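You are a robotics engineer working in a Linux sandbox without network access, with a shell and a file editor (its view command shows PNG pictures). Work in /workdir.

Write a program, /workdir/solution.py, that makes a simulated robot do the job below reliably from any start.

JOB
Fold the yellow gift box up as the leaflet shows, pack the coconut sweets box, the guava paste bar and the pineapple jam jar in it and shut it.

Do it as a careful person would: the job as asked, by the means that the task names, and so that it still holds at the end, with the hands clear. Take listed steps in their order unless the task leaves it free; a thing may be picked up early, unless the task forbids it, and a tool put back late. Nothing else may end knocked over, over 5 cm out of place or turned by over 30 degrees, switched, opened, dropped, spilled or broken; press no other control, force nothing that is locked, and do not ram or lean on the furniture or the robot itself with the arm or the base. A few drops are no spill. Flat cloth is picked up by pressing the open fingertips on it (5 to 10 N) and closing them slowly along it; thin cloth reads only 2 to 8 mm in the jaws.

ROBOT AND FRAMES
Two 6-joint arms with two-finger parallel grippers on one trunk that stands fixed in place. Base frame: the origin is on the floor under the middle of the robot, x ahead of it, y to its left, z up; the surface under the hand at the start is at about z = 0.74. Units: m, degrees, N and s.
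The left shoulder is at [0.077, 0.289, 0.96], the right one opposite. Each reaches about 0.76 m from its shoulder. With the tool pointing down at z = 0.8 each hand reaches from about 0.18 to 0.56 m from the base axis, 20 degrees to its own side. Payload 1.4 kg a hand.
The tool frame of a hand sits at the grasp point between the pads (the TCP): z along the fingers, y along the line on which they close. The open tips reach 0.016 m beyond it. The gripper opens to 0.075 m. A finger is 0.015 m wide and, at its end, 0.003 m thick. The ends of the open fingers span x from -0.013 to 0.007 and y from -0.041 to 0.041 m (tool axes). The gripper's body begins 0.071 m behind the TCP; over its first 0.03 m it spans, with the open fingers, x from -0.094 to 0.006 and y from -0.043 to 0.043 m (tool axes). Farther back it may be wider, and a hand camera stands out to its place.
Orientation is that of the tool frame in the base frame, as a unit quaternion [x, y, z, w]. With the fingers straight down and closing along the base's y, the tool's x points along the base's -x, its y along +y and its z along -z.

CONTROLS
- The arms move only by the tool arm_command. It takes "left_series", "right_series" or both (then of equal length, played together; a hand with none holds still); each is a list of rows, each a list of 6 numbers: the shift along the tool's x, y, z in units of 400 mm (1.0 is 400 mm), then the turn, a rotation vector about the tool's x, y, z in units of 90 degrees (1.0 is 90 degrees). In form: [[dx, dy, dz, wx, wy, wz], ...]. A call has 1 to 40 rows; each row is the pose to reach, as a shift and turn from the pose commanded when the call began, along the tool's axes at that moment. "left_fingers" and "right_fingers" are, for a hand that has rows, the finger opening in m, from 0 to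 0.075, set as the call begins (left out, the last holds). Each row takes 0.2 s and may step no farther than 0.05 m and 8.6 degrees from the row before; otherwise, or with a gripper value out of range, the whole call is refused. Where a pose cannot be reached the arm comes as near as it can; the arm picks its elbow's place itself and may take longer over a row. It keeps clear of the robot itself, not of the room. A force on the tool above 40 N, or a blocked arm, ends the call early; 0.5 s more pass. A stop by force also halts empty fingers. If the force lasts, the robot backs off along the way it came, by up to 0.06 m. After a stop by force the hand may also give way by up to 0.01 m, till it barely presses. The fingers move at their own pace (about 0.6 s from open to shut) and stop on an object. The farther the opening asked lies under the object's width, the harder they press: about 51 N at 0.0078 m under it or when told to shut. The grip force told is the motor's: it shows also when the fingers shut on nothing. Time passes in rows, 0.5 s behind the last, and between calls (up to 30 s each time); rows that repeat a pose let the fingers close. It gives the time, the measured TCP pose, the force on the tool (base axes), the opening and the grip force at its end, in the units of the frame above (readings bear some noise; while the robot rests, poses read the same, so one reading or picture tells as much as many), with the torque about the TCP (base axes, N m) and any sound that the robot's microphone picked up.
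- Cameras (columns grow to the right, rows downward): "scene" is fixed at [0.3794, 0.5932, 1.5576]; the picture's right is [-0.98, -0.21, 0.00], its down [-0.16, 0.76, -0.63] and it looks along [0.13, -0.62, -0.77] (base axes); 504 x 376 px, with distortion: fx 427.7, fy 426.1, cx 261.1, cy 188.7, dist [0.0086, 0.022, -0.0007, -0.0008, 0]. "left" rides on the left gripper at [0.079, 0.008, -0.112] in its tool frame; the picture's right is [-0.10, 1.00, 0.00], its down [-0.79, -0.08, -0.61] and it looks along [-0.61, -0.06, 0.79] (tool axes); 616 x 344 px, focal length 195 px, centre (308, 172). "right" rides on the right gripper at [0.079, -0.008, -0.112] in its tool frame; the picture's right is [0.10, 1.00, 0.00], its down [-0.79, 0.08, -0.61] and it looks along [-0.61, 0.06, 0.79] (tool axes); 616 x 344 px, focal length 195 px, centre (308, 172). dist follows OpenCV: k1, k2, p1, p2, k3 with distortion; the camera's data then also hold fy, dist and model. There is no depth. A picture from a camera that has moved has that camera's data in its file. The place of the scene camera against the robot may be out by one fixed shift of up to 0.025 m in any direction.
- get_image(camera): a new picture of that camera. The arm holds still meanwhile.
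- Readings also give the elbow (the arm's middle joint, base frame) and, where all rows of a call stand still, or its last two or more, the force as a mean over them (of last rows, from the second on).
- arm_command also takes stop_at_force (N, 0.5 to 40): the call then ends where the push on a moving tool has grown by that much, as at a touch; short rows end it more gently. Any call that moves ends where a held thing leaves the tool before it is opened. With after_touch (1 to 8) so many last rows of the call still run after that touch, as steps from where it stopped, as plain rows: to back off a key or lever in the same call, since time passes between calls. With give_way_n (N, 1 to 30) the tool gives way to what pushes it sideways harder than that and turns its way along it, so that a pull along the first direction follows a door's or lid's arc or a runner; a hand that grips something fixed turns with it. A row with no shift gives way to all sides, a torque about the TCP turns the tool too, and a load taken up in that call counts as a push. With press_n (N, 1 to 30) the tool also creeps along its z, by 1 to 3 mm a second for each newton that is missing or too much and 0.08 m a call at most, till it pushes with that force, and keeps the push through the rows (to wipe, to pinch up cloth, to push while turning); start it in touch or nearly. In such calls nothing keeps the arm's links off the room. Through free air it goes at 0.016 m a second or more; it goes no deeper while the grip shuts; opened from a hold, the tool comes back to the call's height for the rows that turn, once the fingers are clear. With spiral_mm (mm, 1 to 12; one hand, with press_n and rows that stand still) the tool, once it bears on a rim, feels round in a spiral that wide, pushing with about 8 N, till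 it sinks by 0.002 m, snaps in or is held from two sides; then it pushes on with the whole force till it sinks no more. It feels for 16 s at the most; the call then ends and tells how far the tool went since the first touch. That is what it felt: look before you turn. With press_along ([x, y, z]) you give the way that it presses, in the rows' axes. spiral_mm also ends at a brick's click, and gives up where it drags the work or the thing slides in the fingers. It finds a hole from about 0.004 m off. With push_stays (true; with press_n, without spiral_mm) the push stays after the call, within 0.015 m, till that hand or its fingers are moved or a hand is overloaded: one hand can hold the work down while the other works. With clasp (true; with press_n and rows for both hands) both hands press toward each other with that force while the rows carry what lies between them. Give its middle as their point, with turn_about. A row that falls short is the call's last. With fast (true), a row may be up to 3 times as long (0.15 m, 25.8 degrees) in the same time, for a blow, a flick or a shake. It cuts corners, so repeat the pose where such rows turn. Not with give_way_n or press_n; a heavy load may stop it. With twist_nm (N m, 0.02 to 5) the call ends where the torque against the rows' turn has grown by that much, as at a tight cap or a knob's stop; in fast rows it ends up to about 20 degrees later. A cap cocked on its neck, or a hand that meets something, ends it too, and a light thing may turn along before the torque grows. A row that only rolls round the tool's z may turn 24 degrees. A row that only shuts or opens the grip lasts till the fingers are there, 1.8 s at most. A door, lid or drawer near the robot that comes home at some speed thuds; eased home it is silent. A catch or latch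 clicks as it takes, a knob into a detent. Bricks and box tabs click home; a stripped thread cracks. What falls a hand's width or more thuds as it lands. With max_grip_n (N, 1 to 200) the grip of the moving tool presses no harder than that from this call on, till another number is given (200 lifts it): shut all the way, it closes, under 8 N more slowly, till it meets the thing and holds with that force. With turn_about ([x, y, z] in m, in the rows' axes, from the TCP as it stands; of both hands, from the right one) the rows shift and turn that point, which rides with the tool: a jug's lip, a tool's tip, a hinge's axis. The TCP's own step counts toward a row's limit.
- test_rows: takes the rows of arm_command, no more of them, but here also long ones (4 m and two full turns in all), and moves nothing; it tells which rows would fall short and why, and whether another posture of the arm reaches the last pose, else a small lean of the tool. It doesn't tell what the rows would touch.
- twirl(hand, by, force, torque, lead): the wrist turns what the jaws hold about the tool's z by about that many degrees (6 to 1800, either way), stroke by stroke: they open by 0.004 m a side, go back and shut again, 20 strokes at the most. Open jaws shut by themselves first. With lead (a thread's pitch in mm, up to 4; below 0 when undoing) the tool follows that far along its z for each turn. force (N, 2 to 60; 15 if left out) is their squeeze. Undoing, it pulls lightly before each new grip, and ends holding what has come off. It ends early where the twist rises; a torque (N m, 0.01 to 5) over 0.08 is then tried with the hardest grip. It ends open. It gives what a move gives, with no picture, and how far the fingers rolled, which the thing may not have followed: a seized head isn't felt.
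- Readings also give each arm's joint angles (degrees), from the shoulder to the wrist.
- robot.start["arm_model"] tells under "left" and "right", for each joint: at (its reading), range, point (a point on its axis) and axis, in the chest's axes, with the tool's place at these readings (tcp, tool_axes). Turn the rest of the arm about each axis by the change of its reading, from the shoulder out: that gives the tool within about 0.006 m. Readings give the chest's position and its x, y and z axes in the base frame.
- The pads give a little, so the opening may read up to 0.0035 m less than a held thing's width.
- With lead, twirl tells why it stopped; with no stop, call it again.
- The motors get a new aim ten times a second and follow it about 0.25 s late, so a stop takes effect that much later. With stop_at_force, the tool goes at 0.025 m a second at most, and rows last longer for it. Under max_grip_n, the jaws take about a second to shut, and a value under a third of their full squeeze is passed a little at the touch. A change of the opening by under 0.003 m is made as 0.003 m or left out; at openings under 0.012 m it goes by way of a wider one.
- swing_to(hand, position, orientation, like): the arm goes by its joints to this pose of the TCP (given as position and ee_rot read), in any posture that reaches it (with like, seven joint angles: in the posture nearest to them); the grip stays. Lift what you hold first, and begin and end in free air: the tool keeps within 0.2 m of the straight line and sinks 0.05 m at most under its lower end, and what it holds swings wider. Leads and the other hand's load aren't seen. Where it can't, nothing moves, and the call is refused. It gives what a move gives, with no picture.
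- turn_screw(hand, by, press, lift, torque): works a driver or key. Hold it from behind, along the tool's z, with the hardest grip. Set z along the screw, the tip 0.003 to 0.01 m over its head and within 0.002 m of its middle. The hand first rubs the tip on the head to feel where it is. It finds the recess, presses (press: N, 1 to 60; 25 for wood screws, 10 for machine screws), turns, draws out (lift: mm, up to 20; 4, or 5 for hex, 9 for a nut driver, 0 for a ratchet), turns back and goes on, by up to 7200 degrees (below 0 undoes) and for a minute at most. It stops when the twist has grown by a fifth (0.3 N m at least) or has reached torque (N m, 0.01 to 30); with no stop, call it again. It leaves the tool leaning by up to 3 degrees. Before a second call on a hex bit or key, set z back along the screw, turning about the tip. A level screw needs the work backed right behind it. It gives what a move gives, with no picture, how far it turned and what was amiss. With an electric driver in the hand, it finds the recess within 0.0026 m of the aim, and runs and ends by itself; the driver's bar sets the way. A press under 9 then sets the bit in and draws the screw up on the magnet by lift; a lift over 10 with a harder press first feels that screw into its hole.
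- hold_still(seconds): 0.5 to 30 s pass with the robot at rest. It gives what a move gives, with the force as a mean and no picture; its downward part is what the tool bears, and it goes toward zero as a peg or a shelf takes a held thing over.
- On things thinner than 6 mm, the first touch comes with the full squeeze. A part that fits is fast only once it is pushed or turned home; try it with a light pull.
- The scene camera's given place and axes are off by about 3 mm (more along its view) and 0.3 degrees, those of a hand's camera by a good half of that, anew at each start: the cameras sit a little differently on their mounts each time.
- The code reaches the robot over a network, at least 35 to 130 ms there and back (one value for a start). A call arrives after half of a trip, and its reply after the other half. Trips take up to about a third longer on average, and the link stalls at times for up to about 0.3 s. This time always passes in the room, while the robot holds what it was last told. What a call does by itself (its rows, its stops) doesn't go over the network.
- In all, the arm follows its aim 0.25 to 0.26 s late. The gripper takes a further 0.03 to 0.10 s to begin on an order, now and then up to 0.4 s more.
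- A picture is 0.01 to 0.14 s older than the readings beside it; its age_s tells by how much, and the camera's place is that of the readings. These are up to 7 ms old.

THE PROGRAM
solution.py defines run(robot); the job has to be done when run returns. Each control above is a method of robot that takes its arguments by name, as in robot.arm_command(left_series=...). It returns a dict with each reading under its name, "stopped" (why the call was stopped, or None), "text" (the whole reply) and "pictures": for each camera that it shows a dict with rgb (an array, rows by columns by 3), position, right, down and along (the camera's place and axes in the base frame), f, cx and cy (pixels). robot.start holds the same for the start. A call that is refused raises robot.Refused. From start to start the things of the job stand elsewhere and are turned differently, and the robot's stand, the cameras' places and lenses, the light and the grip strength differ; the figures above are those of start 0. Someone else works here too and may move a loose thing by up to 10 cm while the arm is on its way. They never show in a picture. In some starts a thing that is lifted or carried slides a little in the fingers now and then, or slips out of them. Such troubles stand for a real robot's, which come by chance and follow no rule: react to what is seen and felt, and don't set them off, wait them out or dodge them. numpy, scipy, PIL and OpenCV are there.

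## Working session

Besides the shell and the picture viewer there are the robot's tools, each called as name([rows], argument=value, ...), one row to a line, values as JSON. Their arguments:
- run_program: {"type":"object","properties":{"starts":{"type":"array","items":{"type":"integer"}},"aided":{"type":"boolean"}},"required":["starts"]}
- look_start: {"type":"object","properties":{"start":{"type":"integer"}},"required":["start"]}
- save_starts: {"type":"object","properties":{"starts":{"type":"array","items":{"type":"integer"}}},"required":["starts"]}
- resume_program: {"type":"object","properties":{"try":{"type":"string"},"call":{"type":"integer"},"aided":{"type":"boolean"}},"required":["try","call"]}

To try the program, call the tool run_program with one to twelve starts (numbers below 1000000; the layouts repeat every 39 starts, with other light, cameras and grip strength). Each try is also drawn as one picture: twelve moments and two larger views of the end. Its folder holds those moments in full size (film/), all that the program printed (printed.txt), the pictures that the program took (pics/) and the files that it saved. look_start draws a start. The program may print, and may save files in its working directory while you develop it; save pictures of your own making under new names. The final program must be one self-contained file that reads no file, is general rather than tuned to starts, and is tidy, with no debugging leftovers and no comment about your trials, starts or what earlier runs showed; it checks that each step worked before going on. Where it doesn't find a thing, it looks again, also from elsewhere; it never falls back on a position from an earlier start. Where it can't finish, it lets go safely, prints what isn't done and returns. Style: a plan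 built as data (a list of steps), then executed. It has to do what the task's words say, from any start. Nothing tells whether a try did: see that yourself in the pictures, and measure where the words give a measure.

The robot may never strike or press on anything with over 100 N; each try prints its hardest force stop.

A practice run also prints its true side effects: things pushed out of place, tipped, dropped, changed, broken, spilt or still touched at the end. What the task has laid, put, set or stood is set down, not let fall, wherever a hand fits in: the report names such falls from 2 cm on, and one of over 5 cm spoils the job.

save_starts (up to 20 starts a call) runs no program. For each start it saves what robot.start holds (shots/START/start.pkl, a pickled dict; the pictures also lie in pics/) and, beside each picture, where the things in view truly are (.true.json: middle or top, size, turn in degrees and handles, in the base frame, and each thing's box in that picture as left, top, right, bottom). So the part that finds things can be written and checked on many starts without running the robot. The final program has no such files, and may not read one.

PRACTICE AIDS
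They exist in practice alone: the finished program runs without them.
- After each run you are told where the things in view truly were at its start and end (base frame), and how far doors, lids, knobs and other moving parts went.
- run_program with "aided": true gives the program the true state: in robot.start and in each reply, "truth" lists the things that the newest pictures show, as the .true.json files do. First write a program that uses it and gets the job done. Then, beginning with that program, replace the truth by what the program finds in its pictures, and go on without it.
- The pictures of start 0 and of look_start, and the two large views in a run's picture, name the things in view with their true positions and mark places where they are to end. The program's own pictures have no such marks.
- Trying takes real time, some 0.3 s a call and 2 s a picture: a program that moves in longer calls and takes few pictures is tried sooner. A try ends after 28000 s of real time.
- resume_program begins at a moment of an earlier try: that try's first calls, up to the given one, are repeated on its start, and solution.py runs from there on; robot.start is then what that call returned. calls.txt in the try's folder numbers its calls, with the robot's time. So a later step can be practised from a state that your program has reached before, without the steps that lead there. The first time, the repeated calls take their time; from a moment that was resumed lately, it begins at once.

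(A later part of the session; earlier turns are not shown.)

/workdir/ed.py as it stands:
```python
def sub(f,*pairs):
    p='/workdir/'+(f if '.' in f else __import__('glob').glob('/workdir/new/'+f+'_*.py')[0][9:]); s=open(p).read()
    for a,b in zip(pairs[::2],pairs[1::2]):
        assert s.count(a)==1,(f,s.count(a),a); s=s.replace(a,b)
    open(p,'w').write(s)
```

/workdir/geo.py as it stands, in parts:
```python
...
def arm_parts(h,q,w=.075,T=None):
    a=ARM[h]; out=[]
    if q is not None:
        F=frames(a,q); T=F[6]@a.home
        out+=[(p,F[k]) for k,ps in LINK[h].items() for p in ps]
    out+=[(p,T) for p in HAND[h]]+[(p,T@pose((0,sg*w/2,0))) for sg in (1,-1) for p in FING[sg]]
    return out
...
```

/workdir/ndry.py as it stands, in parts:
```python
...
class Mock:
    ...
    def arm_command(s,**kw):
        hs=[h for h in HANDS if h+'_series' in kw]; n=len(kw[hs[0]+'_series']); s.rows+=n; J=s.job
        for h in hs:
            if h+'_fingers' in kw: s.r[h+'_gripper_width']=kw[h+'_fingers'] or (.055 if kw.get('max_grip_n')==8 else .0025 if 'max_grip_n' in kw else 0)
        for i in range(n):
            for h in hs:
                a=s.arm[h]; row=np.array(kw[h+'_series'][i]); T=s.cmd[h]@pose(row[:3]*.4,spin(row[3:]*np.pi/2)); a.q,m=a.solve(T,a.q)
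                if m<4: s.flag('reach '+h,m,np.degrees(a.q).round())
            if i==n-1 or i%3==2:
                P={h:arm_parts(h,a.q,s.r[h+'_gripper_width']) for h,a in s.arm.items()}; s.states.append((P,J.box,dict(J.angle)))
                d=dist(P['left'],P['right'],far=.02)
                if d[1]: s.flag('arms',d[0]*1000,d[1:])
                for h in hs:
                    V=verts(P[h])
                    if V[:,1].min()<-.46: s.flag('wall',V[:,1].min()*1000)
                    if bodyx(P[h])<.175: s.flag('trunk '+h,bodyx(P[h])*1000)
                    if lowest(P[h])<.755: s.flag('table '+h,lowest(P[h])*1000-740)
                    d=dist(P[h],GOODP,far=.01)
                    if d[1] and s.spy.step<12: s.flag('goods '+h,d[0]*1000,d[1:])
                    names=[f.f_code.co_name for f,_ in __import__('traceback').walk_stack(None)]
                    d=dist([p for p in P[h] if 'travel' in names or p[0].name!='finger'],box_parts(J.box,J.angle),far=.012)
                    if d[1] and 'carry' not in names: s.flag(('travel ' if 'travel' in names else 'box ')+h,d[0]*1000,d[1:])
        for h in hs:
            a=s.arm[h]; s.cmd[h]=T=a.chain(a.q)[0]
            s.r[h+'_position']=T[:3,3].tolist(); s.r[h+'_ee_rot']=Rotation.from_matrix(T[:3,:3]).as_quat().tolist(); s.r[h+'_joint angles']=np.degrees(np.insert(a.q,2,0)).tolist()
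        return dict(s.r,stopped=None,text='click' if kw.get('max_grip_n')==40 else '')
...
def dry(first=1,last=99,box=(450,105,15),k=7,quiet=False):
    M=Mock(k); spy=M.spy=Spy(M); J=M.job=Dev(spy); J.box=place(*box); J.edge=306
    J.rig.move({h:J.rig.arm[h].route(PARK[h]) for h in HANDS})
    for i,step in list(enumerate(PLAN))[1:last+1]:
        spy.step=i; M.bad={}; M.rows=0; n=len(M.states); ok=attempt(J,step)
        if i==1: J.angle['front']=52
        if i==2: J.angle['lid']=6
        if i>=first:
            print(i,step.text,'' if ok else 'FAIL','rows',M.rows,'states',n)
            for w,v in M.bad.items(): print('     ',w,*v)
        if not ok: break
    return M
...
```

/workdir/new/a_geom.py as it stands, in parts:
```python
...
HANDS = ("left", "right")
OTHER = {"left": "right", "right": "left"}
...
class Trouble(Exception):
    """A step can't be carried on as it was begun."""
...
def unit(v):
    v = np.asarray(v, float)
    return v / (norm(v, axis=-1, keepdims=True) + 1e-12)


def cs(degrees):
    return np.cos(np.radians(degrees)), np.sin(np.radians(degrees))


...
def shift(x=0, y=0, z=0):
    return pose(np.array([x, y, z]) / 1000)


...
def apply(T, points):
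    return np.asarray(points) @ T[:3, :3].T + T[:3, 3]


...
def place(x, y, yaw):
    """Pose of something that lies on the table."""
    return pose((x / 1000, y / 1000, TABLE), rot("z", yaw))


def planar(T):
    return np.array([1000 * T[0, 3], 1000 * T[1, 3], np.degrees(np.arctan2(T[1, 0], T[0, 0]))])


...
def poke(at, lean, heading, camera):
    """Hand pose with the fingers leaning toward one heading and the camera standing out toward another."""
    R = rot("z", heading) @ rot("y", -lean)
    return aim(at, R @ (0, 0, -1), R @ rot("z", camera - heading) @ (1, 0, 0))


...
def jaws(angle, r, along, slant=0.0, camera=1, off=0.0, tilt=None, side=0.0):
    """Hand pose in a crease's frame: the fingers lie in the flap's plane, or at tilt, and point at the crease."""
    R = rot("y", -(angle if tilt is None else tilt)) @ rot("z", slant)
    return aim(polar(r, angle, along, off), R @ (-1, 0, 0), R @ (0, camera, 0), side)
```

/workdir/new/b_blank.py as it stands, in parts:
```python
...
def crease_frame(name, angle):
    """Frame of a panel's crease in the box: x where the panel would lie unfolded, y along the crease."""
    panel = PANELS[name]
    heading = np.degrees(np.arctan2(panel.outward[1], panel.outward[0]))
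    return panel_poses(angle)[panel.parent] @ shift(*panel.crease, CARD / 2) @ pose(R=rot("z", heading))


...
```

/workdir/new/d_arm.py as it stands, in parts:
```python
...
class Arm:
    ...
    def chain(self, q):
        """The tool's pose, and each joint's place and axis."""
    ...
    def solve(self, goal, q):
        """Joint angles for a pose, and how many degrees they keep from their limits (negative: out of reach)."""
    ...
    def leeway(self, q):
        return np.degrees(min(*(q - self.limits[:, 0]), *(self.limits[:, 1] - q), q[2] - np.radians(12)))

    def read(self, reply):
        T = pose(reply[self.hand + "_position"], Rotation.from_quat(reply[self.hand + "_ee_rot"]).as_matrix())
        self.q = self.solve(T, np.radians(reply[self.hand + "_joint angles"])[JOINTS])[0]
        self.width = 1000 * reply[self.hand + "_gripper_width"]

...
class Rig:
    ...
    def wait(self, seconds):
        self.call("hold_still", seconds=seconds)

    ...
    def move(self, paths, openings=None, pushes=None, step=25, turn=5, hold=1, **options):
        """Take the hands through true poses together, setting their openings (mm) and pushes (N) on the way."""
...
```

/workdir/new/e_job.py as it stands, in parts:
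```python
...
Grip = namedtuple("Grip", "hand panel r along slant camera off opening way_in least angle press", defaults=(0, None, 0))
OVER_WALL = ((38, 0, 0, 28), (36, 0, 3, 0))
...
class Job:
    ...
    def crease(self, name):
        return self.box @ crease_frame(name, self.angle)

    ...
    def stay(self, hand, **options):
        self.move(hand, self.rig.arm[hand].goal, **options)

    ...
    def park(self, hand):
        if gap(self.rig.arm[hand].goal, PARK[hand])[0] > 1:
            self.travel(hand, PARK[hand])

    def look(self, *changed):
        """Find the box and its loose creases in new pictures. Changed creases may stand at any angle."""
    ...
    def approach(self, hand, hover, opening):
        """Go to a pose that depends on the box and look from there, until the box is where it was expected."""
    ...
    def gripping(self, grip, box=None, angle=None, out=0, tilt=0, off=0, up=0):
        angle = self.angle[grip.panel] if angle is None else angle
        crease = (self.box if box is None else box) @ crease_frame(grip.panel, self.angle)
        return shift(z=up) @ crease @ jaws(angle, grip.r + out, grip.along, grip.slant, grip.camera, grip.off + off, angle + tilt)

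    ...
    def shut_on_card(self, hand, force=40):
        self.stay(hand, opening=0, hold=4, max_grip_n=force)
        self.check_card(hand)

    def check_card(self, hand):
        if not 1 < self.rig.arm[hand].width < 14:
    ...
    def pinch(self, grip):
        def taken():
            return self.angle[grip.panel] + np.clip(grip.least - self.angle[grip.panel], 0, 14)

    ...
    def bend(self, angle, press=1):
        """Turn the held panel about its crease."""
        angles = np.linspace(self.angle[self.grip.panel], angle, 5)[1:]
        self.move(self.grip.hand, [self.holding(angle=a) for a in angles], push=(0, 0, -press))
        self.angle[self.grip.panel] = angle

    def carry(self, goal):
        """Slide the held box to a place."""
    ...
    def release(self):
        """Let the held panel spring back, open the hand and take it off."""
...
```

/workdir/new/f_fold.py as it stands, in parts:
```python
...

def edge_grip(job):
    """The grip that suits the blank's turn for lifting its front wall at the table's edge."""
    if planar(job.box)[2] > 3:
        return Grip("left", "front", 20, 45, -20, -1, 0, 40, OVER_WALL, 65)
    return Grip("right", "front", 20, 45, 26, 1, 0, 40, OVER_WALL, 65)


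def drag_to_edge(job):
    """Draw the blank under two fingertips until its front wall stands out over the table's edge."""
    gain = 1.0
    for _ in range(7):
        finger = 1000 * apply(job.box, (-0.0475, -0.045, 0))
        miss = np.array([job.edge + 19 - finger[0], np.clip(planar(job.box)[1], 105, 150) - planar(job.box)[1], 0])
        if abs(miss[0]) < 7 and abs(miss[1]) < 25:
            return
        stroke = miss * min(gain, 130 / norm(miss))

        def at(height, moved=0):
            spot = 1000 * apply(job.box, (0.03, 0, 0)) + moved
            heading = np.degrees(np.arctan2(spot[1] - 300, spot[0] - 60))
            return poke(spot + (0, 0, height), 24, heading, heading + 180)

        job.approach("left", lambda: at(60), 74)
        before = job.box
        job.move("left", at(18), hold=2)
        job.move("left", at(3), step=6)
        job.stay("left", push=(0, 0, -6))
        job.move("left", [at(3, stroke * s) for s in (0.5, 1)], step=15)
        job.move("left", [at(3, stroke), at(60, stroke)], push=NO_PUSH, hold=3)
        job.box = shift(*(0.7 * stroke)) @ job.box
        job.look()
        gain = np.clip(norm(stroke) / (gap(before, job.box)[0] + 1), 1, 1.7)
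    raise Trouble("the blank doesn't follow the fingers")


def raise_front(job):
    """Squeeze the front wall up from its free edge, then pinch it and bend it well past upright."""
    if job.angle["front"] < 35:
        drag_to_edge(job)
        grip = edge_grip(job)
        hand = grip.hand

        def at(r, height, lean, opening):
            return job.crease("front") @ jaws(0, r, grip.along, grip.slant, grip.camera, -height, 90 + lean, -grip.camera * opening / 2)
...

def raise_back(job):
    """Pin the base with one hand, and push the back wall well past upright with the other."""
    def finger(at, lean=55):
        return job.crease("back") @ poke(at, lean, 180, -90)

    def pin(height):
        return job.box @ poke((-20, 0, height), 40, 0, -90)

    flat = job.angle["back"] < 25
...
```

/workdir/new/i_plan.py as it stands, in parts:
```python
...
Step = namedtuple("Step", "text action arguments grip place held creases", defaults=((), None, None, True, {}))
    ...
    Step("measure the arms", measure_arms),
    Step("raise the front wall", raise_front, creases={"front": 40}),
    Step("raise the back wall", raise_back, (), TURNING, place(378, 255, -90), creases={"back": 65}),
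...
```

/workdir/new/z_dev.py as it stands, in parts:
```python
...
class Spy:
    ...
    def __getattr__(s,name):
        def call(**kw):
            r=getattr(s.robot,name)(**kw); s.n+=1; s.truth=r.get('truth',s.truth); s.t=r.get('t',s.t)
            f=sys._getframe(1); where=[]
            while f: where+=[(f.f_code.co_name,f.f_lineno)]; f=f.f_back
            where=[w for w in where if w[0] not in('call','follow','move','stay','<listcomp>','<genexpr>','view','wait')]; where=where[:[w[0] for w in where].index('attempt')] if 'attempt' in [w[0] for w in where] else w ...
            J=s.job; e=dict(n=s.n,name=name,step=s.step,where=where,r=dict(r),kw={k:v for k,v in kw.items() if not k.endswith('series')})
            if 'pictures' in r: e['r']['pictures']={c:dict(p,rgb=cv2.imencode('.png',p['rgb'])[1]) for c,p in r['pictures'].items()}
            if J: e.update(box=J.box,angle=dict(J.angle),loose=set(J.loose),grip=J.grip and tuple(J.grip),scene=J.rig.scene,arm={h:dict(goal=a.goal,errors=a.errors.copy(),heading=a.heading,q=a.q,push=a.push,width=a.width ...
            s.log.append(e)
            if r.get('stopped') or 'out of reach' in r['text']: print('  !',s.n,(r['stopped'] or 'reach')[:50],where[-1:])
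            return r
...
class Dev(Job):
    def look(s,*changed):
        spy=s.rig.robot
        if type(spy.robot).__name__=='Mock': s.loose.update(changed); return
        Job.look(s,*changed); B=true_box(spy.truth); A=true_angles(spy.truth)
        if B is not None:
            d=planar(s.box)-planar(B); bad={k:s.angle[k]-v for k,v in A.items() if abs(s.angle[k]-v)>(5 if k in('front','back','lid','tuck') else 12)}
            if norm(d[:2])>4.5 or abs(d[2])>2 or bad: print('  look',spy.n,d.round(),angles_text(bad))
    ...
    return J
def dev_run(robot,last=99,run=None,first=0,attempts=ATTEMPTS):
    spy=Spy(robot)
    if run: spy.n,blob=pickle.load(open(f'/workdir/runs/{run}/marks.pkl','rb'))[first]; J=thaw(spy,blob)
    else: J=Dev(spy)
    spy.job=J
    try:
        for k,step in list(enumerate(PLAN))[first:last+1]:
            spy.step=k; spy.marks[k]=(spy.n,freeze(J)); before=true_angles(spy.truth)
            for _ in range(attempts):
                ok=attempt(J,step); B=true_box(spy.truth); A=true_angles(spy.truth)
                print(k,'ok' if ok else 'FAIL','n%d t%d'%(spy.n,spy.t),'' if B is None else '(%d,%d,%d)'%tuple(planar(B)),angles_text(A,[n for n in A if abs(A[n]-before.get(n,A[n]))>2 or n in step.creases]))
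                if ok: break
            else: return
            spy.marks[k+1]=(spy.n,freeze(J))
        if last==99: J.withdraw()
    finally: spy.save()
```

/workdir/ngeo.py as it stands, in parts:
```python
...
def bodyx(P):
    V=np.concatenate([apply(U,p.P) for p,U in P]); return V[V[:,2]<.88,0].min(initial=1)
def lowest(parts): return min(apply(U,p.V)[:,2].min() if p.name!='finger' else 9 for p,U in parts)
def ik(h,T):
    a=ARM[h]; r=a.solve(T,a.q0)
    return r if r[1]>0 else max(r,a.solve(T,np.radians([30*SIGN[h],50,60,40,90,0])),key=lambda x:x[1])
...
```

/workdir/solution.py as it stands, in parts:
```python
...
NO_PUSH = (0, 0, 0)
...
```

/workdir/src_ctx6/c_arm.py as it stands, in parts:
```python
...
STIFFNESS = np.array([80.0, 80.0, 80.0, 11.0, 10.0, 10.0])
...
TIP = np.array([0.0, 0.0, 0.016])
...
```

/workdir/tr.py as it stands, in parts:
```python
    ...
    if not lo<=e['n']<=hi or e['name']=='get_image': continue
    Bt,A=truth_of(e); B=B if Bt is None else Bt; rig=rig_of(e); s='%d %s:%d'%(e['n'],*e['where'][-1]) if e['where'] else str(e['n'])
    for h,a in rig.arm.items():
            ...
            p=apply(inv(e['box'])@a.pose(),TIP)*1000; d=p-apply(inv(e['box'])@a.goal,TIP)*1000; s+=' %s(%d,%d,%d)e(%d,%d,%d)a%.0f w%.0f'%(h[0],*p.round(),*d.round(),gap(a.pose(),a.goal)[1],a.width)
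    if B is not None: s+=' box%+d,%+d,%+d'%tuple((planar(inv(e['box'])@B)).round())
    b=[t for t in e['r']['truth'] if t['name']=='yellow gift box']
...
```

```bash
cd /workdir && cat > p.py <<'E'
from ed import sub
import re
s=open('new/f_fold.py').read()
a=s.index('def raise_front'); b=s.index('def raise_back')
s=s[:a]+'''def start_front(job):
    """Squeeze the front wall from its free edge against the base, and roll the hand so that the wall rises."""
    drag_to_edge(job)
    grip = edge_grip(job)
    hand, arm = grip.hand, job.rig.arm[grip.hand]

    def at(r, height, roll, opening):
        tilt = 66 + min(job.angle["front"], 10) + roll
        return job.crease("front") @ jaws(0, r, grip.along, grip.slant, grip.camera, -height, tilt, -grip.camera * opening / 2)

    job.park(OTHER[hand])
    job.approach(hand, lambda: at(-7, 65, 8, 75), 75)
    job.move(hand, at(-7, 18, 0, 75), hold=3)
    job.move(hand, at(-7, 2, 0, 75), step=6)
    job.stay(hand, push=(0, 0, -13), hold=2)
    job.stay(hand, opening=0, hold=8, max_grip_n=8)
    job.loose.add("front")
    for r, roll in ((-7, 15), (-6, 30), (-4, 48), (-3, 66)):
        if not 38 < arm.width < 66:
            raise Trouble("the front wall's edge is not between the fingers")
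        job.move(hand, at(r, 2, roll, arm.width), turn=3, hold=0)
    job.rig.wait(4)
    job.stay(hand, opening=75, hold=3)
    job.move(hand, at(-3, 30, 50, 75), push=NO_PUSH, hold=0)
    job.move(hand, job.gripping(grip, None, grip.least, *grip.way_in[0]), hold=3)
    job.look("front")


def raise_front(job):
    """Pinch the front wall and bend it well past upright."""
    job.pinch(edge_grip(job))
    job.bend(100, 2)
    job.rig.wait(8)
    job.rest = 52
    job.bend(72)
    job.look()
    job.carry(place(420, 170, -15))
    job.release()
    job.look("front")


'''+s[b:]
open('new/f_fold.py','w').write(s)
sub('f','Grip("left", "front", 20, 45, -20, -1, 0, 40, OVER_WALL, 65)','Grip("left", "front", 22, 45, -20, -1, 0, 72, OVER_WALL, 65)',
'Grip("right", "front", 20, 45, 26, 1, 0, 40, OVER_WALL, 65)','Grip("right", "front", 22, 45, 26, 1, 0, 72, OVER_WALL, 65)')
sub('e','''            return self.angle[grip.panel] + np.clip(grip.least - self.angle[grip.panel], 0, 14)''','''            return self.angle[grip.panel] + np.clip(grip.least - self.angle[grip.panel], 0, 0.65 * grip.opening - 10)''')
sub('i','''    Step("raise the front wall"''','''    Step("start the front wall's crease", start_front, creases={"front": 21}),
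    Step("raise the front wall"''')
sub('ndry.py',"if i==1: J.angle['front']=52\n        if i==2:","if i==2: J.angle['front']=52\n        if i==3:","s.spy.step<12","s.spy.step<13",".055 if","'.05' and .05 if")
sub('z',"s.loose.update(changed); return","s.loose.update(changed); s.angle['front']=max(s.angle['front'],24*('front' in changed)); return",
"d=planar(s.box)-planar(B);","s.gauge=getattr(s,'gauge',np.eye(4)); d=planar(s.box)-planar(s.gauge@B);",
"                print(k,'ok'","                if k==0: J.gauge=J.box@inv(B); print('gauge',planar(J.box)-planar(B),J.edge)\n                print(k,'ok'")
sub('z',"e.update(box=J.box,","e.update(gauge=getattr(J,'gauge',np.eye(4)),box=J.box,")
sub('tr.py',"planar(inv(e['box'])@B)","planar(inv(e['box'])@e.get('gauge',np.eye(4))@B)")
E
python3 p.py; for y in -37 -15 2 4 20 39; do echo yaw $y; P=1 python3 ndry.py "(1,2,(450,120,$y))" | cut -c1-150; done
```

```text
yaw -37
1 start the front wall's crease  rows 163 states 5
      trunk right 159  start_front:56 51
      table right -14  start_front:61 59
      box right -9 ('body', 'base') start_front:61 59
2 raise the front wall  rows 64 states 68
      trunk right 166  pinch:97<raise_front:71 72
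yaw -15
1 start the front wall's crease  rows 165 states 5
      table right -11  start_front:61 60
      box right -7 ('body', 'base') start_front:61 60
2 raise the front wall  rows 60 states 69
yaw 2
1 start the front wall's crease  rows 167 states 5
      trunk right 161  start_front:55 49
      table right -13  start_front:61 61
      box right -9 ('body', 'base') start_front:61 61
2 raise the front wall  rows 60 states 70
yaw 4
1 start the front wall's crease  rows 152 states 5
      trunk left 168  start_front:55 44
      table left 3  start_front:61 56
      box left 1 ('body', 'base') start_front:61 56
2 raise the front wall  rows 60 states 65
yaw 20
1 start the front wall's crease  rows 148 states 5
      trunk left 175  start_front:56 46
      table left 6  start_front:61 54
      box left 4 ('body', 'base') start_front:61 54
2 raise the front wall  rows 64 states 63
yaw 39
1 start the front wall's crease  rows 147 states 5
      trunk left 157  start_front:55 42
      table left 9  start_front:61 53
      box left 6 ('body', 'base') start_front:61 53
2 raise the front wall  rows 68 states 62
      trunk left 164  pinch:97<raise_front:71 66
```

```bash
cd /workdir && cat > v2.py <<'E'
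from ngeo import *
def rate(yaw,hand,slant,cam,y,along=45):
    fx=306+48*cs(yaw)[0]-15-5; B=place(0,y,yaw); B=shift(x=fx-1000*apply(B,(-.0495,-along/1000,0))[0])@B; C=B@crease_frame('front',{})
    a=ARM[hand]; m=99; tx=999; low=99; q=None
    P=[(jaws(0,-7,along,slant,cam,-2,66+r,-cam*w/2),f) for r,w,f in((0,75,0),(0,52,13),(66,50,13))]+[(jaws(t,22+o,along,slant,cam),0) for t,o in((58,38),(58,0),(100,0))]
    for T,f in P:
        T=C@T; q,l=ik(hand,T) if q is None else a.solve(T,q); _,p,ax=a.chain(q); qq=q+np.sum(np.cross(apply(T,TIP)-p,(0,0,-f))*ax,1)/STIFFNESS
        m=min(m,l,a.leeway(qq))
        if m<0: return m,0,0
        tx=min(tx,bodyx(arm_parts(hand,qq,.06))*1000); low=min(low,lowest(arm_parts(hand,q,.06))*1000-740)
    return m,tx,low
for yaw in (-38,-25,-12,0,12,25,39):
    R=[]
    for hand in HANDS:
        for cam in(1,-1):
            for slant in range(-40,41,8):
                r=np.min([rate(yaw,hand,slant,cam,y) for y in (90,165)],0); R.append((min(r[0]*2,r[1]-160,r[2]),hand[0],cam,slant,*r.round()))
    R.sort(reverse=True); print(yaw,[tuple(x if isinstance(x,str) else int(x) for x in r[1:]) for r in R[:5]])
E
time python3 v2.py
```

```text
-38 [('r', 1, 24, 29, 159, 28), ('r', 1, 32, 47, 159, 23), ('r', 1, 40, 48, 148, 17), ('r', -1, 40, -62, 0, 0), ('r', -1, 32, -57, 0, 0)]
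-25 [('r', 1, 16, 22, 181, 31), ('r', 1, 24, 41, 181, 28), ('r', 1, 32, 40, 174, 23), ('r', 1, 40, 40, 154, 17), ('l', 1, -24, 2, 197, -7)]
-12 [('r', 1, 24, 24, 193, 28), ('r', 1, 32, 37, 181, 23), ('l', -1, -32, 7, 176, 23), ('l', -1, -40, 7, 180, 17), ('l', -1, -24, 4, 173, 28)]
0 [('l', -1, -24, 13, 184, 28), ('r', 1, 32, 20, 187, 23), ('r', 1, 40, 33, 179, 17), ('l', -1, -32, 8, 182, 23), ('l', -1, -16, 8, 190, 31)]
12 [('l', -1, -16, 20, 193, 31), ('l', -1, -24, 20, 184, 28), ('l', -1, -8, 9, 201, 34), ('l', -1, -32, 13, 177, 23), ('r', 1, 40, 8, 180, 17)]
25 [('l', -1, -8, 24, 192, 34), ('l', -1, -16, 33, 181, 31), ('l', -1, 0, 10, 198, 35), ('l', -1, -24, 27, 180, 28), ('l', -1, -32, 19, 169, 23)]
39 [('l', -1, 0, 27, 183, 35), ('l', -1, 8, 12, 192, 22), ('l', -1, -8, 38, 173, 34), ('l', -1, -16, 44, 159, 31), ('l', -1, -24, 35, 157, 28)]
real	0m8.175s
user	0m8.119s
sys	0m0.089s
```

```bash
cd /workdir && cat > p.py <<'E'
from ed import sub
s=open('new/f_fold.py').read()
a=s.index('def edge_grip'); b=s.index('def start_front')
s=s[:a]+'''def edge_grip(job):
    """The grip that suits the blank's turn for lifting its front wall at the table's edge."""
    yaw = planar(job.box)[2]
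    if yaw > 1:
        return Grip("left", "front", 22, 45, np.interp(yaw, (0, 39), (-22, -3)), -1, 0, 72, OVER_WALL, 65)
    return Grip("right", "front", 22, 45, np.interp(yaw, (-25, 0), (20, 30)), 1, 0, 72, OVER_WALL, 65)


def drag_to_edge(job):
    """Draw the blank under two fingertips until its front wall stands out over the table's edge."""
    def at(height):
        spot = 1000 * apply(job.box, (0.03, 0, 0))
        heading = np.degrees(np.arctan2(spot[1] - 300, spot[0] - 60))
        return poke(spot + (0, 0, height), 24, heading, heading + 180)

    def miss():
        x, y, yaw = planar(job.box)
        turned = np.clip(yaw, -24, 32)
        return np.array([job.edge - 15 + np.dot(cs(turned), (97.5, -45)) - x, np.clip(y, 105, 150) - y, turned - yaw])

    gain = 1.2
    for _ in range(7):
        if np.all(np.abs(miss()) < (7, 25, 6)):
            return
        job.approach("left", lambda: at(60), 74)
        before, stroke = planar(job.box), miss() * min(gain, 130 / norm(miss()))
        path = [place(*(before + stroke * s)) @ inv(job.box) @ at(3) for s in (0.5, 1)]
        job.move("left", at(18), hold=2)
        job.move("left", at(3), step=6)
        job.stay("left", push=(0, 0, -6))
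        job.move("left", path, step=15)
        job.move("left", [path[-1], shift(z=57) @ path[-1]], push=NO_PUSH, hold=3)
        job.box = place(*(before + 0.7 * stroke))
        job.look()
        gain = np.clip(norm(stroke[:2]) / (norm((planar(job.box) - before)[:2]) + 1), 1, 1.7)
    raise Trouble("the blank doesn't follow the fingers")


'''+s[b:]
open('new/f_fold.py','w').write(s)
E
python3 p.py; for y in -37 0 2 39; do echo yaw $y; P=1 python3 ndry.py "(1,2,(450,120,$y))" | cut -c1-150|grep -v "table\|base"; done; ./nmk "last=4"
```

```text
yaw -37
1 start the front wall's crease  rows 162 states 5
2 raise the front wall  rows 60 states 67
yaw 0
1 start the front wall's crease  rows 165 states 5
2 raise the front wall  rows 60 states 69
yaw 2
1 start the front wall's crease  rows 150 states 5
2 raise the front wall  rows 60 states 64
yaw 39
1 start the front wall's crease  rows 145 states 5
2 raise the front wall  rows 68 states 61
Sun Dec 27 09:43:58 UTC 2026
```

run_program(starts=[32,2,10], aided=true)

```text
start 32: the program ran to its end; ended at 266 s after 198 calls; force stops 0; side effects: none; picture: runs/069_start32/film.png
truly, at the start (base frame, m): yellow gift box middle [0.466, 0.116, 0.741], turned -128.0 degrees; coconut sweets box middle [0.595, -0.189, 0.765], turned -68.0 degrees; yellow gift box inside top [0.469, 0.113, 0.743], turned -128.0 degrees; guava paste bar middle [0.515, -0.216, 0.762], turned -68.0 degrees; pineapple jam jar middle [0.437, -0.243, 0.769], turned -71.0 degrees; yellow gift box right front ear middle [0.329, 0.07, 0.741], turned to -0.0 degrees (shut 90.0, open 0.0); yellow gift box front wall middle [0.401, 0.166, 0.741], turned to 0.0 degrees (shut 90.0, open 0.0); yellow gift box right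 outer wall middle [0.39, 0.017, 0.741], turned to -0.0 degrees (shut 90.0, open 0.0); yellow gift box right wall top middle [0.373, -0.005, 0.741], turned to 0.0 degrees (shut 90.0, open 0.0); yellow gift box right inner wall middle [0.355, -0.028, 0.741], turned to 0.0 degrees (shut 90.0, open 0.0); yellow gift box left front ear middle [0.474, 0.26, 0.741], turned to -0.0 degrees (shut 90.0, open 0.0); yellow gift box right back ear middle [0.457, -0.028, 0.741], turned to 0.0 degrees (shut 90.0, open 0.0); yellow gift box back wall middle [0.531, 0.066, 0.741], turned to -0.0 degrees (shut 90.0, open 0.0); yellow gift box left outer wall middle [0.541, 0.214, 0.741], turned to -0.0 degrees (shut 90.0, open 0.0); sweets board middle [0.515, -0.216, 0.745], turned -71.0 degrees; yellow gift box left wall top middle [0.559, 0.237, 0.741], turned to 0.0 degrees (shut 90.0, open 0.0)
truly, at the end (base frame, m): yellow gift box middle [0.442, 0.107, 0.742], turned -120.0 degrees; coconut sweets box middle [0.595, -0.189, 0.765], turned -68.0 degrees; yellow gift box inside top [0.446, 0.105, 0.743], turned -120.0 degrees; guava paste bar middle [0.515, -0.216, 0.762], turned -68.0 degrees; pineapple jam jar middle [0.437, -0.243, 0.769], turned -71.0 degrees; yellow gift box left front ear middle [0.438, 0.248, 0.757], turned to 0.0 degrees (shut 90.0, open 0.0); yellow gift box right inner wall middle [0.351, -0.05, 0.742], turned to -0.0 degrees (shut 90.0, open 0.0); sweets board middle [0.515, -0.216, 0.745], turned -71.0 degrees; yellow gift box right wall top middle [0.365, -0.025, 0.742], turned to -0.0 degrees (shut 90.0, open 0.0); yellow gift box front wall middle [0.377, 0.145, 0.758], turned to 41.1 degrees (shut 90.0, open 0.0); yellow gift box right back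 ear middle [0.452, -0.037, 0.742], turned to 0.2 degrees (shut 90.0, open 0.0); yellow gift box right outer wall middle [0.38, 0.0, 0.742], turned to 0.3 degrees (shut 90.0, open 0.0); yellow gift box left outer wall middle [0.505, 0.214, 0.742], turned to 0.1 degrees (shut 90.0, open 0.0); yellow gift box left wall top middle [0.519, 0.239, 0.742], turned to -0.0 degrees (shut 90.0, open 0.0); yellow gift box right front ear middle [0.318, 0.041, 0.757], turned to 0.0 degrees (shut 90.0, open 0.0); yellow gift box left inner wall middle [0.534, 0.263, 0.742], turned to 0.0 degrees (shut 90.0, open 0.0)
truly, parts that move: yellow gift box right front ear turns from 90 (shut) to 0 (open) degrees: -0 at the start, -0 to -0 on the way, 0 at the end; yellow gift box front wall turns from 90 (shut) to 0 (open) degrees: 0 at the start, 0 to 75.3 on the way, 41.1 at the end; yellow gift box right outer wall turns from 90 (shut) to 0 (open) degrees: -0 at the start, -0 to 0.8 on the way, 0.3 at the end; yellow gift box right wall top turns from 90 (shut) to 0 (open) degrees: 0 at the start, 0 to 0 on the way, -0 at the end; yellow gift box right inner wall turns from 90 (shut) to 0 (open) degrees: 0 at the start, 0 to 0 on the way, -0 at the end; yellow gift box left front ear turns from 90 (shut) to 0 (open) degrees: -0 at the start, -0 to -0 on the way, 0 at the end; yellow gift box right back ear turns from 90 (shut) to 0 (open) degrees: 0 at the start, 0 to 0.2 on the way, 0.2 at the end; yellow gift box back wall turns from 90 (shut) to 0 (open) degrees: -0 at the start, -0 to 0.2 on the way, 0 at the end
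gauge [-1.66 -0.05 -0.25] 305
0 ok n31 t68 (465,115,-37) 
start the front wall's crease: the blank doesn't follow the fingers
1 FAIL n121 t161 (405,118,-30) front0
1 ok n165 t215 (405,117,-29) front41
raise the front wall: the right hand has no card between its fingers
2 FAIL n176 t231 (416,114,-29) front41
raise the front wall: the right hand has no card between its fingers
2 FAIL n187 t248 (429,109,-30) front41
raise the front wall: the right hand has no card between its fingers
2 FAIL n198 t265 (442,106,-30) front41

start 2: the program ran to its end; ended at 225 s after 156 calls; force stops 0; side effects: none; picture: runs/069_start2/film.png
truly, at the start (base frame, m): yellow gift box middle [0.481, 0.136, 0.741], turned -51.0 degrees; coconut sweets box middle [0.559, -0.159, 0.765], turned -63.0 degrees; yellow gift box inside top [0.484, 0.138, 0.743], turned -51.0 degrees; guava paste bar middle [0.481, -0.194, 0.762], turned -63.0 degrees; pineapple jam jar middle [0.407, -0.228, 0.769], turned -66.0 degrees; yellow gift box left front ear middle [0.343, 0.177, 0.741], turned to -0.0 degrees (shut 90.0, open 0.0); sweets board middle [0.481, -0.194, 0.745], turned -66.0 degrees; yellow gift box front wall middle [0.418, 0.084, 0.741], turned to 0.0 degrees (shut 90.0, open 0.0); yellow gift box left outer wall middle [0.402, 0.232, 0.741], turned to -0.0 degrees (shut 90.0, open 0.0); yellow gift box right front ear middle [0.495, -0.008, 0.741], turned to -0.0 degrees (shut 90.0, open 0.0); yellow gift box left wall top middle [0.384, 0.254, 0.741], turned to 0.0 degrees (shut 90.0, open 0.0); yellow gift box left inner wall middle [0.366, 0.276, 0.741], turned to 0.0 degrees (shut 90.0, open 0.0); yellow gift box left back ear middle [0.467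, 0.279, 0.741], turned to 0.0 degrees (shut 90.0, open 0.0); yellow gift box right outer wall middle [0.56, 0.04, 0.741], turned to -0.0 degrees (shut 90.0, open 0.0); yellow gift box right wall top middle [0.578, 0.018, 0.741], turned to 0.0 degrees (shut 90.0, open 0.0); yellow gift box right inner wall middle [0.596, -0.004, 0.741], turned to 0.0 degrees (shut 90.0, open 0.0)
truly, at the end (base frame, m): yellow gift box middle [0.381, 0.145, 0.742], turned -59.0 degrees; coconut sweets box middle [0.559, -0.159, 0.765], turned -63.0 degrees; yellow gift box inside top [0.385, 0.147, 0.743], turned -59.0 degrees; guava paste bar middle [0.481, -0.194, 0.762], turned -63.0 degrees; pineapple jam jar middle [0.407, -0.228, 0.769], turned -66.0 degrees; yellow gift box left inner wall middle [0.289, 0.301, 0.742], turned to 0.0 degrees (shut 90.0, open 0.0); yellow gift box left wall top middle [0.304, 0.277, 0.742], turned to 0.0 degrees (shut 90.0, open 0.0); yellow gift box left outer wall middle [0.318, 0.252, 0.742], turned to 0.0 degrees (shut 90.0, open 0.0); yellow gift box left front ear middle [0.257, 0.21, 0.758], turned to 0.0 degrees (shut 90.0, open 0.0); yellow gift box left back ear middle [0.39, 0.289, 0.742], turned to 0.0 degrees (shut 90.0, open 0.0); sweets board middle [0.481, -0.194, 0.745], turned -66.0 degrees; yellow gift box left lid wing middle [0.469, 0.319, 0.742], turned to 0.1 degrees (shut 90.0, open 0.0); yellow gift box right front ear middle [0.378, 0.005, 0.758], turned to 0.0 degrees (shut 90.0, open 0.0); yellow gift box front wall middle [0.317, 0.107, 0.759], turned to 42.5 degrees (shut 90.0, open 0.0); yellow gift box back wall middle [0.452, 0.187, 0.742], turned to -0.0 degrees (shut 90.0, open 0.0); yellow gift box right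 inner wall middle [0.474, -0.011, 0.742], turned to -0.0 degrees (shut 90.0, open 0.0)
truly, parts that move: yellow gift box left front ear turns from 90 (shut) to 0 (open) degrees: -0 at the start, -0 to -0 on the way, 0 at the end; yellow gift box front wall turns from 90 (shut) to 0 (open) degrees: 0 at the start, 0 to 77 on the way, 42.5 at the end; yellow gift box left outer wall turns from 90 (shut) to 0 (open) degrees: -0 at the start, -0 to -0 on the way, 0 at the end; yellow gift box right front ear turns from 90 (shut) to 0 (open) degrees: -0 at the start, -0 to -0 on the way, 0 at the end; yellow gift box left wall top turns from 90 (shut) to 0 (open) degrees: 0 at the start, 0 to 0 on the way, 0 at the end; yellow gift box left inner wall turns from 90 (shut) to 0 (open) degrees: 0 at the start, 0 to 0 on the way, 0 at the end; yellow gift box left back ear turns from 90 (shut) to 0 (open) degrees: 0 at the start, 0 to 0 on the way, 0 at the end; yellow gift box right outer wall turns from 90 (shut) to 0 (open) degrees: -0 at the start, -0 to 0.4 on the way, 0.1 at the end
gauge [ 5.81 -4.49 -0.68] 311
0 ok n31 t70 (481,135,39) 
1 ok n123 t173 (349,131,29) front42
raise the front wall: the left hand has no card between its fingers
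2 FAIL n134 t189 (359,135,29) front42
raise the front wall: the left hand has no card between its fingers
2 FAIL n145 t207 (369,139,30) front42
raise the front wall: the left hand has no card between its fingers
2 FAIL n156 t224 (381,145,30) front42

start 10: the program ran to its end; ended at 262 s after 159 calls; force stops 0; side effects: none; picture: runs/069_start10/film.png
truly, at the start (base frame, m): yellow gift box middle [0.411, 0.068, 0.741], turned -86.0 degrees; coconut sweets box middle [0.607, -0.214, 0.765], turned -85.0 degrees; yellow gift box inside top [0.415, 0.068, 0.743], turned -86.0 degrees; guava paste bar middle [0.522, -0.217, 0.762], turned -85.0 degrees; pineapple jam jar middle [0.44, -0.219, 0.769], turned -88.0 degrees; yellow gift box front wall middle [0.329, 0.062, 0.741], turned to 0.0 degrees (shut 90.0, open 0.0); yellow gift box left front ear middle [0.322, 0.181, 0.741], turned to -0.0 degrees (shut 90.0, open 0.0); yellow gift box right front ear middle [0.339, -0.057, 0.741], turned to -0.0 degrees (shut 90.0, open 0.0); yellow gift box left outer wall middle [0.402, 0.192, 0.741], turned to -0.0 degrees (shut 90.0, open 0.0); yellow gift box right outer wall middle [0.419, -0.056, 0.741], turned to -0.0 degrees (shut 90.0, open 0.0); yellow gift box left wall top middle [0.4, 0.22, 0.741], turned to 0.0 degrees (shut 90.0, open 0.0); yellow gift box back wall middle [0.493, 0.074, 0.741], turned to -0.0 degrees (shut 90.0, open 0.0); yellow gift box right wall top middle [0.421, -0.085, 0.741], turned to 0.0 degrees (shut 90.0, open 0.0); yellow gift box left inner wall middle [0.398, 0.249, 0.741], turned to 0.0 degrees (shut 90.0, open 0.0); yellow gift box left back ear middle [0.483, 0.193, 0.741], turned to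 0.0 degrees (shut 90.0, open 0.0); yellow gift box right inner wall middle [0.423, -0.113, 0.741], turned to 0.0 degrees (shut 90.0, open 0.0)
truly, at the end (base frame, m): yellow gift box middle [0.436, 0.196, 0.741], turned -95.0 degrees; coconut sweets box middle [0.607, -0.214, 0.765], turned -85.0 degrees; yellow gift box inside top [0.44, 0.196, 0.743], turned -95.0 degrees; guava paste bar middle [0.522, -0.217, 0.762], turned -85.0 degrees; pineapple jam jar middle [0.44, -0.219, 0.769], turned -88.0 degrees; yellow gift box front wall middle [0.365, 0.203, 0.762], turned to 54.9 degrees (shut 90.0, open 0.0); yellow gift box right front ear middle [0.354, 0.084, 0.761], turned to 0.0 degrees (shut 90.0, open 0.0); yellow gift box right outer wall middle [0.424, 0.073, 0.742], turned to 0.1 degrees (shut 90.0, open 0.0); yellow gift box left front ear middle [0.377, 0.322, 0.761], turned to 0.1 degrees (shut 90.0, open 0.0); yellow gift box back wall middle [0.501, 0.19, 0.766], turned to 69.8 degrees (shut 90.0, open 0.0); yellow gift box lid middle [0.526, 0.188, 0.842], turned to 2.5 degrees (shut 90.0, open 0.0); yellow gift box right wall top middle [0.421, 0.044, 0.742], turned to 0.0 degrees (shut 90.0, open 0.0); yellow gift box right lid wing middle [0.517, 0.083, 0.843], turned to 0.3 degrees (shut 90.0, open 0.0); yellow gift box right back ear middle [0.489, 0.071, 0.764], turned to 0.1 degrees (shut 90.0, open 0.0); yellow gift box right inner wall middle [0.419, 0.016, 0.742], turned to 0.0 degrees (shut 90.0, open 0.0); yellow gift box left outer wall middle [0.447, 0.32, 0.742], turned to 0.5 degrees (shut 90.0, open 0.0)
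truly, parts that move: yellow gift box front wall turns from 90 (shut) to 0 (open) degrees: 0 at the start, 0 to 95.2 on the way, 54.9 at the end; yellow gift box left front ear turns from 90 (shut) to 0 (open) degrees: -0 at the start, -0 to 0.1 on the way, 0.1 at the end; yellow gift box right front ear turns from 90 (shut) to 0 (open) degrees: -0 at the start, -0 to -0 on the way, 0 at the end; yellow gift box left outer wall turns from 90 (shut) to 0 (open) degrees: -0 at the start, -0 to 0.5 on the way, 0.5 at the end; yellow gift box right outer wall turns from 90 (shut) to 0 (open) degrees: -0 at the start, -0.1 to 0.7 on the way, 0.1 at the end; yellow gift box left wall top turns from 90 (shut) to 0 (open) degrees: 0 at the start, -0.1 to 0 on the way, -0.1 at the end; yellow gift box back wall turns from 90 (shut) to 0 (open) degrees: -0 at the start, -0 to 132.6 on the way, 69.8 at the end; yellow gift box right wall top turns from 90 (shut) to 0 (open) degrees: 0 at the start, 0 to 0 on the way, 0 at the end
gauge [12.58 -1.22 -0.26] 320
0 ok n31 t69 (411,68,4) 
1 ok n75 t129 (391,99,4) front41
2 ok n98 t159 (412,169,-15) front55
  look 142 [-4. -2.  0.] back5
3 ok n142 t238 (362,250,-89) back77
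  look 148 [-2.  2. -0.] lid-5
4 ok n159 t262 (435,196,-5) back70
```

```bash
cd /workdir && python3 tr.py 069_start32 31 70 front | cut -c1-150; python3 tr.py 069_start32 150 176 front | cut -c1-150;  python3 tr.py 069_start2 31 108 front | cut -c1-150 | grep -v "_edge:80[89]" | awk 'NR%6==5'; python3 tr.py 069_start10 76 98 front | cut -c1-150
```

```text
32 start_front:844 l(30,-1,61)e(0,-1,1)a0 w75 box+0,+0,+0 front0  
36 start_front:844 l(23,0,13)e(-7,0,-5)a1 w75 box+0,-1,+0 front0  
37 start_front:844 l(26,-1,4)e(-4,-1,1)a0 w75 box+0,-1,+0 front0  
38 start_front:844 box+0,-1,+0 front0  
39 start_front:844 l(-28,-37,5)e(8,4,2)a2 w75 box-26,-21,+2 front0  
40 start_front:844 l(-34,-41,62)e(1,0,2)a1 w75 box-28,-21,+2 front0  
44 start_front:844 l(30,-2,58)e(0,-2,-2)a0 w75 box+0,+0,+0 front0  
48 start_front:844 l(25,-1,14)e(-5,-1,-4)a1 w75 box+0,+0,+0 front0  
49 start_front:844 l(26,-1,4)e(-4,-1,1)a1 w75 box+0,+0,+0 front0  
50 start_front:844 box+0,+0,+0 front0  
51 start_front:844 l(-8,-18,5)e(9,4,2)a2 w75 box-12,-8,+1 front0  
52 start_front:844 l(-17,-22,63)e(0,0,3)a1 w75 box-13,-8,+1 front0  
56 start_front:844 l(30,-2,59)e(0,-2,-1)a0 w75 box+0,+0,+0 front0  
60 start_front:844 l(24,-1,13)e(-6,-1,-5)a1 w75 box+0,+0,+0 front0  
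61 start_front:844 l(27,-1,4)e(-3,-1,1)a1 w75 box+0,+0,+0 front0  
62 start_front:844 box+0,+0,+0 front0  
63 start_front:844 l(13,-4,4)e(8,3,1)a2 w75 box-4,-2,+1 front0  
64 start_front:844 l(6,-8,62)e(2,-1,2)a1 w75 box-5,-2,+1 front0  
68 start_front:844 l(29,0,59)e(-1,0,-1)a0 w75 box-1,+0,+0 front0  
151 start_front:854 r(-85,-43,6)e(-1,2,2)a1 w75 box+0,+0,+0 front0  
152 start_front:855 r(-83,-45,-8)e(0,0,4)a0 w75 box+1,+0,+0 front0  
153 start_front:856 r(-86,-46,-12)e(-2,-1,0)a1 w75 box+1,+0,+0 front0  
154 start_front:857 r(-78,-46,-9)e(6,-1,3)a3 w54 box-1,+1,+0 front1  
155 start_front:862 r(-78,-47,-1)e(-2,-2,0)a3 w54 box-1,+1,+0 front18  
156 start_front:862 r(-78,-47,7)e(-1,-2,1)a2 w47 box+0,+1,+0 front37  
157 start_front:862 r(-75,-47,12)e(-1,-2,-1)a2 w42 box+2,+1,+0 front55  
158 start_front:862 r(-69,-47,17)e(0,-2,0)a2 w39 box+2,+1,+0 front75  
159 start_front:863 box+2,+1,+0 front75  
160 start_front:864 r(-78,-46,28)e(-9,-1,10)a2 w74 box+3,+0,+0 front41  
161 start_front:865 r(-91,-48,43)e(-4,-3,-5)a1 w75 box+2,+0,+0 front41  
162 start_front:866 r(-82,-46,85)e(0,-1,1)a0 w75 box+2,+0,+0 front41  
166 raise_front:872 r(-83,-46,82)e(-2,-1,-2)a0 w72 box+0,+0,+0 front41  
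170 raise_front:872 r(-84,-47,51)e(0,-2,-2)a1 w72 box+0,+0,+0 front41  
171 raise_front:872 r(-67,-47,22)e(-2,-2,1)a0 w72 box+0,+0,+0 front41  
172 raise_front:872 r(-67,-46,22)e(-2,-1,1)a0 w30 box+7,+0,+0 front41  
173 withdraw:710 r(-67,-42,29)e(2,3,9)a1 w3 box+11,+3,+0 front52  
174 withdraw:710 r(-63,-44,29)e(6,1,10)a3 w72 box+11,+3,+0 front41  
175 withdraw:710 r(-91,-46,75)e(1,-1,-3)a1 w72 box+11,+3,+0 front41  
176 withdraw:715 r(106,-339,192)e(-2,1,2)a0 w72 box+11,+3,+0 front41  
39 start_front:844 l(-63,70,4)e(9,-7,1)a3 w75 box-59,+42,-4 front0  
51 start_front:844 l(-45,48,5)e(8,-7,2)a2 w75 box-54,+32,-4 front0  
63 start_front:844 l(26,3,3)e(-16,10,0)a4 w75 box+0,+0,+0 front0  
75 start_front:844 l(27,3,3)e(-15,10,0)a4 w75 box+0,+0,+0 front0  
87 start_front:844 l(25,7,3)e(-15,13,0)a4 w75 box+0,+0,+0 front0  
99 start_front:844 l(28,2,3)e(-13,8,0)a3 w75 box+0,+0,+0 front0  
76 raise_front:872 l(-83,-44,82)e(-1,1,-2)a0 w72 box-1,-1,+0 front41  
80 raise_front:872 l(-86,-40,48)e(-2,5,-5)a1 w72 box-1,-1,+0 front41  
81 raise_front:872 l(-69,-44,19)e(-3,1,-2)a1 w72 box-1,-1,+0 front41  
82 raise_front:872 l(-58,-49,31)e(7,-4,9)a2 w4 box+14,-3,+2 z1 t1 front59  
83 raise_front:873 l(-35,-52,33)e(18,-7,10)a4 w3 box+19,-7,+1 front95  
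84 raise_front:874 box+19,-7,+1 front95  
85 raise_front:876 l(-56,-50,32)e(8,-5,10)a2 w3 box+11,-7,+1 front69  
89 raise_front:878 l(-62,57,31)e(11,-8,8)a3 w3 box+16,+73,-20 front68  
93 raise_front:879 l(-72,-41,29)e(9,-2,10)a3 w3 box+0,+0,+0 front61  
94 raise_front:879 l(-86,-37,15)e(-4,2,-4)a1 w72 box+1,+0,+0 front55  
95 raise_front:879 l(-81,-45,86)e(2,0,3)a1 w72 box+1,+0,+0 front55  
```

```bash
cd /workdir && cat > p.py <<'E'
from ed import sub
sub('f','-1, 0, 72, OVER_WALL, 65)','-1, 0, 56, OVER_WALL, 63)',' 1, 0, 72, OVER_WALL, 65)',' 1, 0, 56, OVER_WALL, 63)',
'np.clip(yaw, -24, 32)','max(yaw, -18)','job.edge - 15 + np.dot(cs(turned), (97.5, -45))','job.edge - 17 + np.dot(cs((yaw + turned) / 2), (97.5, -45))',
'(7, 25, 6)','(9, 25, 14)','job.move("left", path, step=15)','job.move("left", path, push=np.r_[2.5 * unit(stroke[:2]), -6], step=15)',
'''        job.stay("left", push=(0, 0, -6))
''','''        job.stay("left", push=np.r_[unit(stroke[:2]), -6])
''')
sub('e','''        self.stay(hand, opening=0, hold=4, max_grip_n=force)
''','''        self.stay(hand, opening=0, hold=4, max_grip_n=force)
        if self.rig.arm[hand].width > 10:
            self.rig.wait(1.5)
''')
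sub('i','"front": 21','"front": 28')
sub('z',"24*('front'","41*('front'")
sub('tr.py',"s='%d %s:%d'%(e['n'],*e['where'][-1])","w=[x for x in e['where'] if x[0]!='prepare']; s='%d %s:%d'%(e['n'],*w[-1])+(':%d'%w[-2][1] if len(w)>1 else '')")
E
python3 p.py; python3 tr.py 069_start10 98 159 front,back,lid,tuck | cut -c1-170
```

```text
99 hold:697:692 l(-168,138,197)e(0,1,2)a1 w72 box-1,-1,+0 front55  
100 hold:698:649 l(-86,-23,81)e(-2,2,-4)a1 w37 box-1,-1,+0 front55 back-0  
104 hold:698:651 l(-91,-24,49)e(-6,1,-5)a2 w37 box+0,-1,+0 front55 back-0  
105 hold:698:652 l(-70,-26,20)e(-3,-1,-3)a1 w37 box+0,-1,+0 front55 back-0  
106 hold:698:654 l(-62,-26,28)e(5,-1,5)a2 w3 box+7,-1,+0 z3 t1 front61 back0  
107 hold:701:668 l(-109,125,25)e(1,-3,2)a1 w3 box-64,+63,-74 front63 back-0  
111 hold:702 box-1,+1,+0 front63 back-0  
112 raise_back:892:622 r(288,-1,69)e(1,-1,-2)a1 w0 box-1,+1,+0 front63 back-0 lid0 tuck0  
116 raise_back:894 l(-86,-21,48)e(-3,1,-5)a1 w3 box-2,+2,-1 z33 t1 front36 back0 lid0 tuck0  
117 raise_back:895 r(277,-2,14)e(0,-2,-1)a0 w0 box-2,+3,-1 z34 t2 front36 back0 lid0 tuck0  
118 raise_back:896 r(247,-2,7)e(0,-2,0)a0 w0 box-2,+3,-1 z34 t2 front36 back0 lid0 tuck0  
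119 raise_back:897 l(-77,-25,21)e(2,-3,3)a1 w3 box+1,-1,-1 z3 t3 front55 back1 lid1 tuck0  
120 raise_back:899:679 box+1,-1,-1 z3 t3 front55 back1 lid1 tuck0  
121 raise_back:899:680 l(-79,-24,18)e(1,-1,0)a0 w38 box+0,+0,-1 z3 t3 front55 back1 lid1 tuck0  
122 raise_back:899:682 l(-95,-25,78)e(-1,0,0)a0 w38 box+0,+0,+0 z3 t3 front55 back1 lid1 tuck0  
123 raise_back:900 l(-20,-2,84)e(0,-2,-1)a0 w0 box-1,+0,+0 z3 t3 front55 back1 lid1 tuck0  
124 raise_back:901 l(-19,-3,23)e(1,-3,-2)a1 w0 box-1,+0,+0 z3 t3 front55 back1 lid1 tuck0  
125 raise_back:902 l(-20,1,3)e(0,1,0)a0 w0 box-1,+0,+0 z3 t3 front55 back1 lid1 tuck0  
126 raise_back:903 l(-23,3,-1)e(-3,3,-4)a2 w0 box-2,+0,-1 front55 back3 lid3 tuck0  
127 raise_back:906 r(29,0,169)e(2,0,-1)a0 w0 box-2,+0,-1 front55 back90 lid13 tuck2  
128 raise_back:907 r(204,-1,118)e(2,-1,-5)a2 w0 box-2,+0,-1 front55 back40 lid3 tuck2  
129 raise_back:908 r(115,-2,37)e(-2,-2,1)a0 w0 box-2,+0,+0 front55 back40 lid3 tuck2  
130 raise_back:911 r(94,-2,55)e(1,-2,-4)a0 w0 box-2,+0,+0 front55 back52 lid3 tuck1  
131 raise_back:911 r(72,-1,66)e(1,-1,-1)a0 w0 box-2,+0,+0 front55 back73 lid3 tuck1  
132 raise_back:911 r(50,-1,69)e(2,-1,1)a0 w0 box-2,+0,+0 front55 back92 lid4 tuck1  
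133 raise_back:911 r(28,0,62)e(3,0,0)a0 w0 box-2,+0,+0 front55 back113 lid4 tuck1  
134 raise_back:911 r(9,0,52)e(1,0,3)a1 w0 box-2,+0,+0 front55 back132 lid2 tuck1  
135 raise_back:912 r(9,0,52)e(1,0,3)a1 w0 box-3,+0,-1 front55 back133 lid1 tuck1  
136 raise_back:913 r(91,-2,54)e(4,-2,-8)a1 w0 box-3,+0,-1 front55 back77 lid3 tuck1  
137 raise_back:914 r(185,1,132)e(-1,1,0)a1 w0 box-3,+0,-1 front55 back77 lid3 tuck1  
138 raise_back:915 l(-20,1,2)e(0,1,-1)a0 w0 r(187,0,131)e(0,0,-1)a0 w0 box-3,+0,-1 front55 back77 lid3 tuck1  
139 raise_back:916 l(-120,0,73)e(0,0,-2)a0 w0 box-3,+0,-1 front55 back77 lid3 tuck1  
143 hold:697:692 l(-100,-68,197)e(-2,3,2)a1 w0 box-2,+4,+0 front55 back77 lid3 tuck1  
144 hold:697:692 r(479,-46,191)e(1,0,1)a0 w0 box-2,+4,+0 front55 back77 lid3 tuck1  
145 hold:698:649 l(-83,-26,82)e(0,-1,-3)a0 w38 box-2,+4,+0 front55 back77 lid3 tuck1  
149 hold:698:651 l(-84,-28,52)e(2,-3,-2)a1 w38 box+2,+2,+0 front55 back77 lid3  
150 hold:698:652 l(-67,-27,21)e(0,-2,-2)a1 w38 box+2,+2,+0 front55 back77 lid3  
151 hold:698:654 l(-66,-25,24)e(1,0,1)a0 w3 box+6,+2,+0 front63 back73 lid2  
152 hold:701:668 l(77,6,24)e(2,4,1)a1 w2 box+58,+78,+84 front62 back70 lid2  
156 hold:702 box-4,+4,+0 z1 t1 front62 back70 lid2  
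157 release:679:659 box-6,+4,+0 front63 back70 lid2  
158 release:680 l(-78,-23,20)e(-2,-1,-3)a1 w38 box-6,+4,+0 front55 back70 lid2  
159 release:682 l(-81,-26,88)e(2,-1,3)a1 w38 box-6,+4,+0 front55 back70 lid2  
```

```bash
cd /workdir && sed -i 's/def dev_run(robot,last=99,run=None,first=0,attempts=ATTEMPTS)/def dev_run(robot,last=99,run=None,first=0,attempts=1)/' new/z_dev.py && ./nmk "last=12,run='069_start10',first=5"
```

```text
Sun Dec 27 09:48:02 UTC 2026
resume 069_start10 159
```

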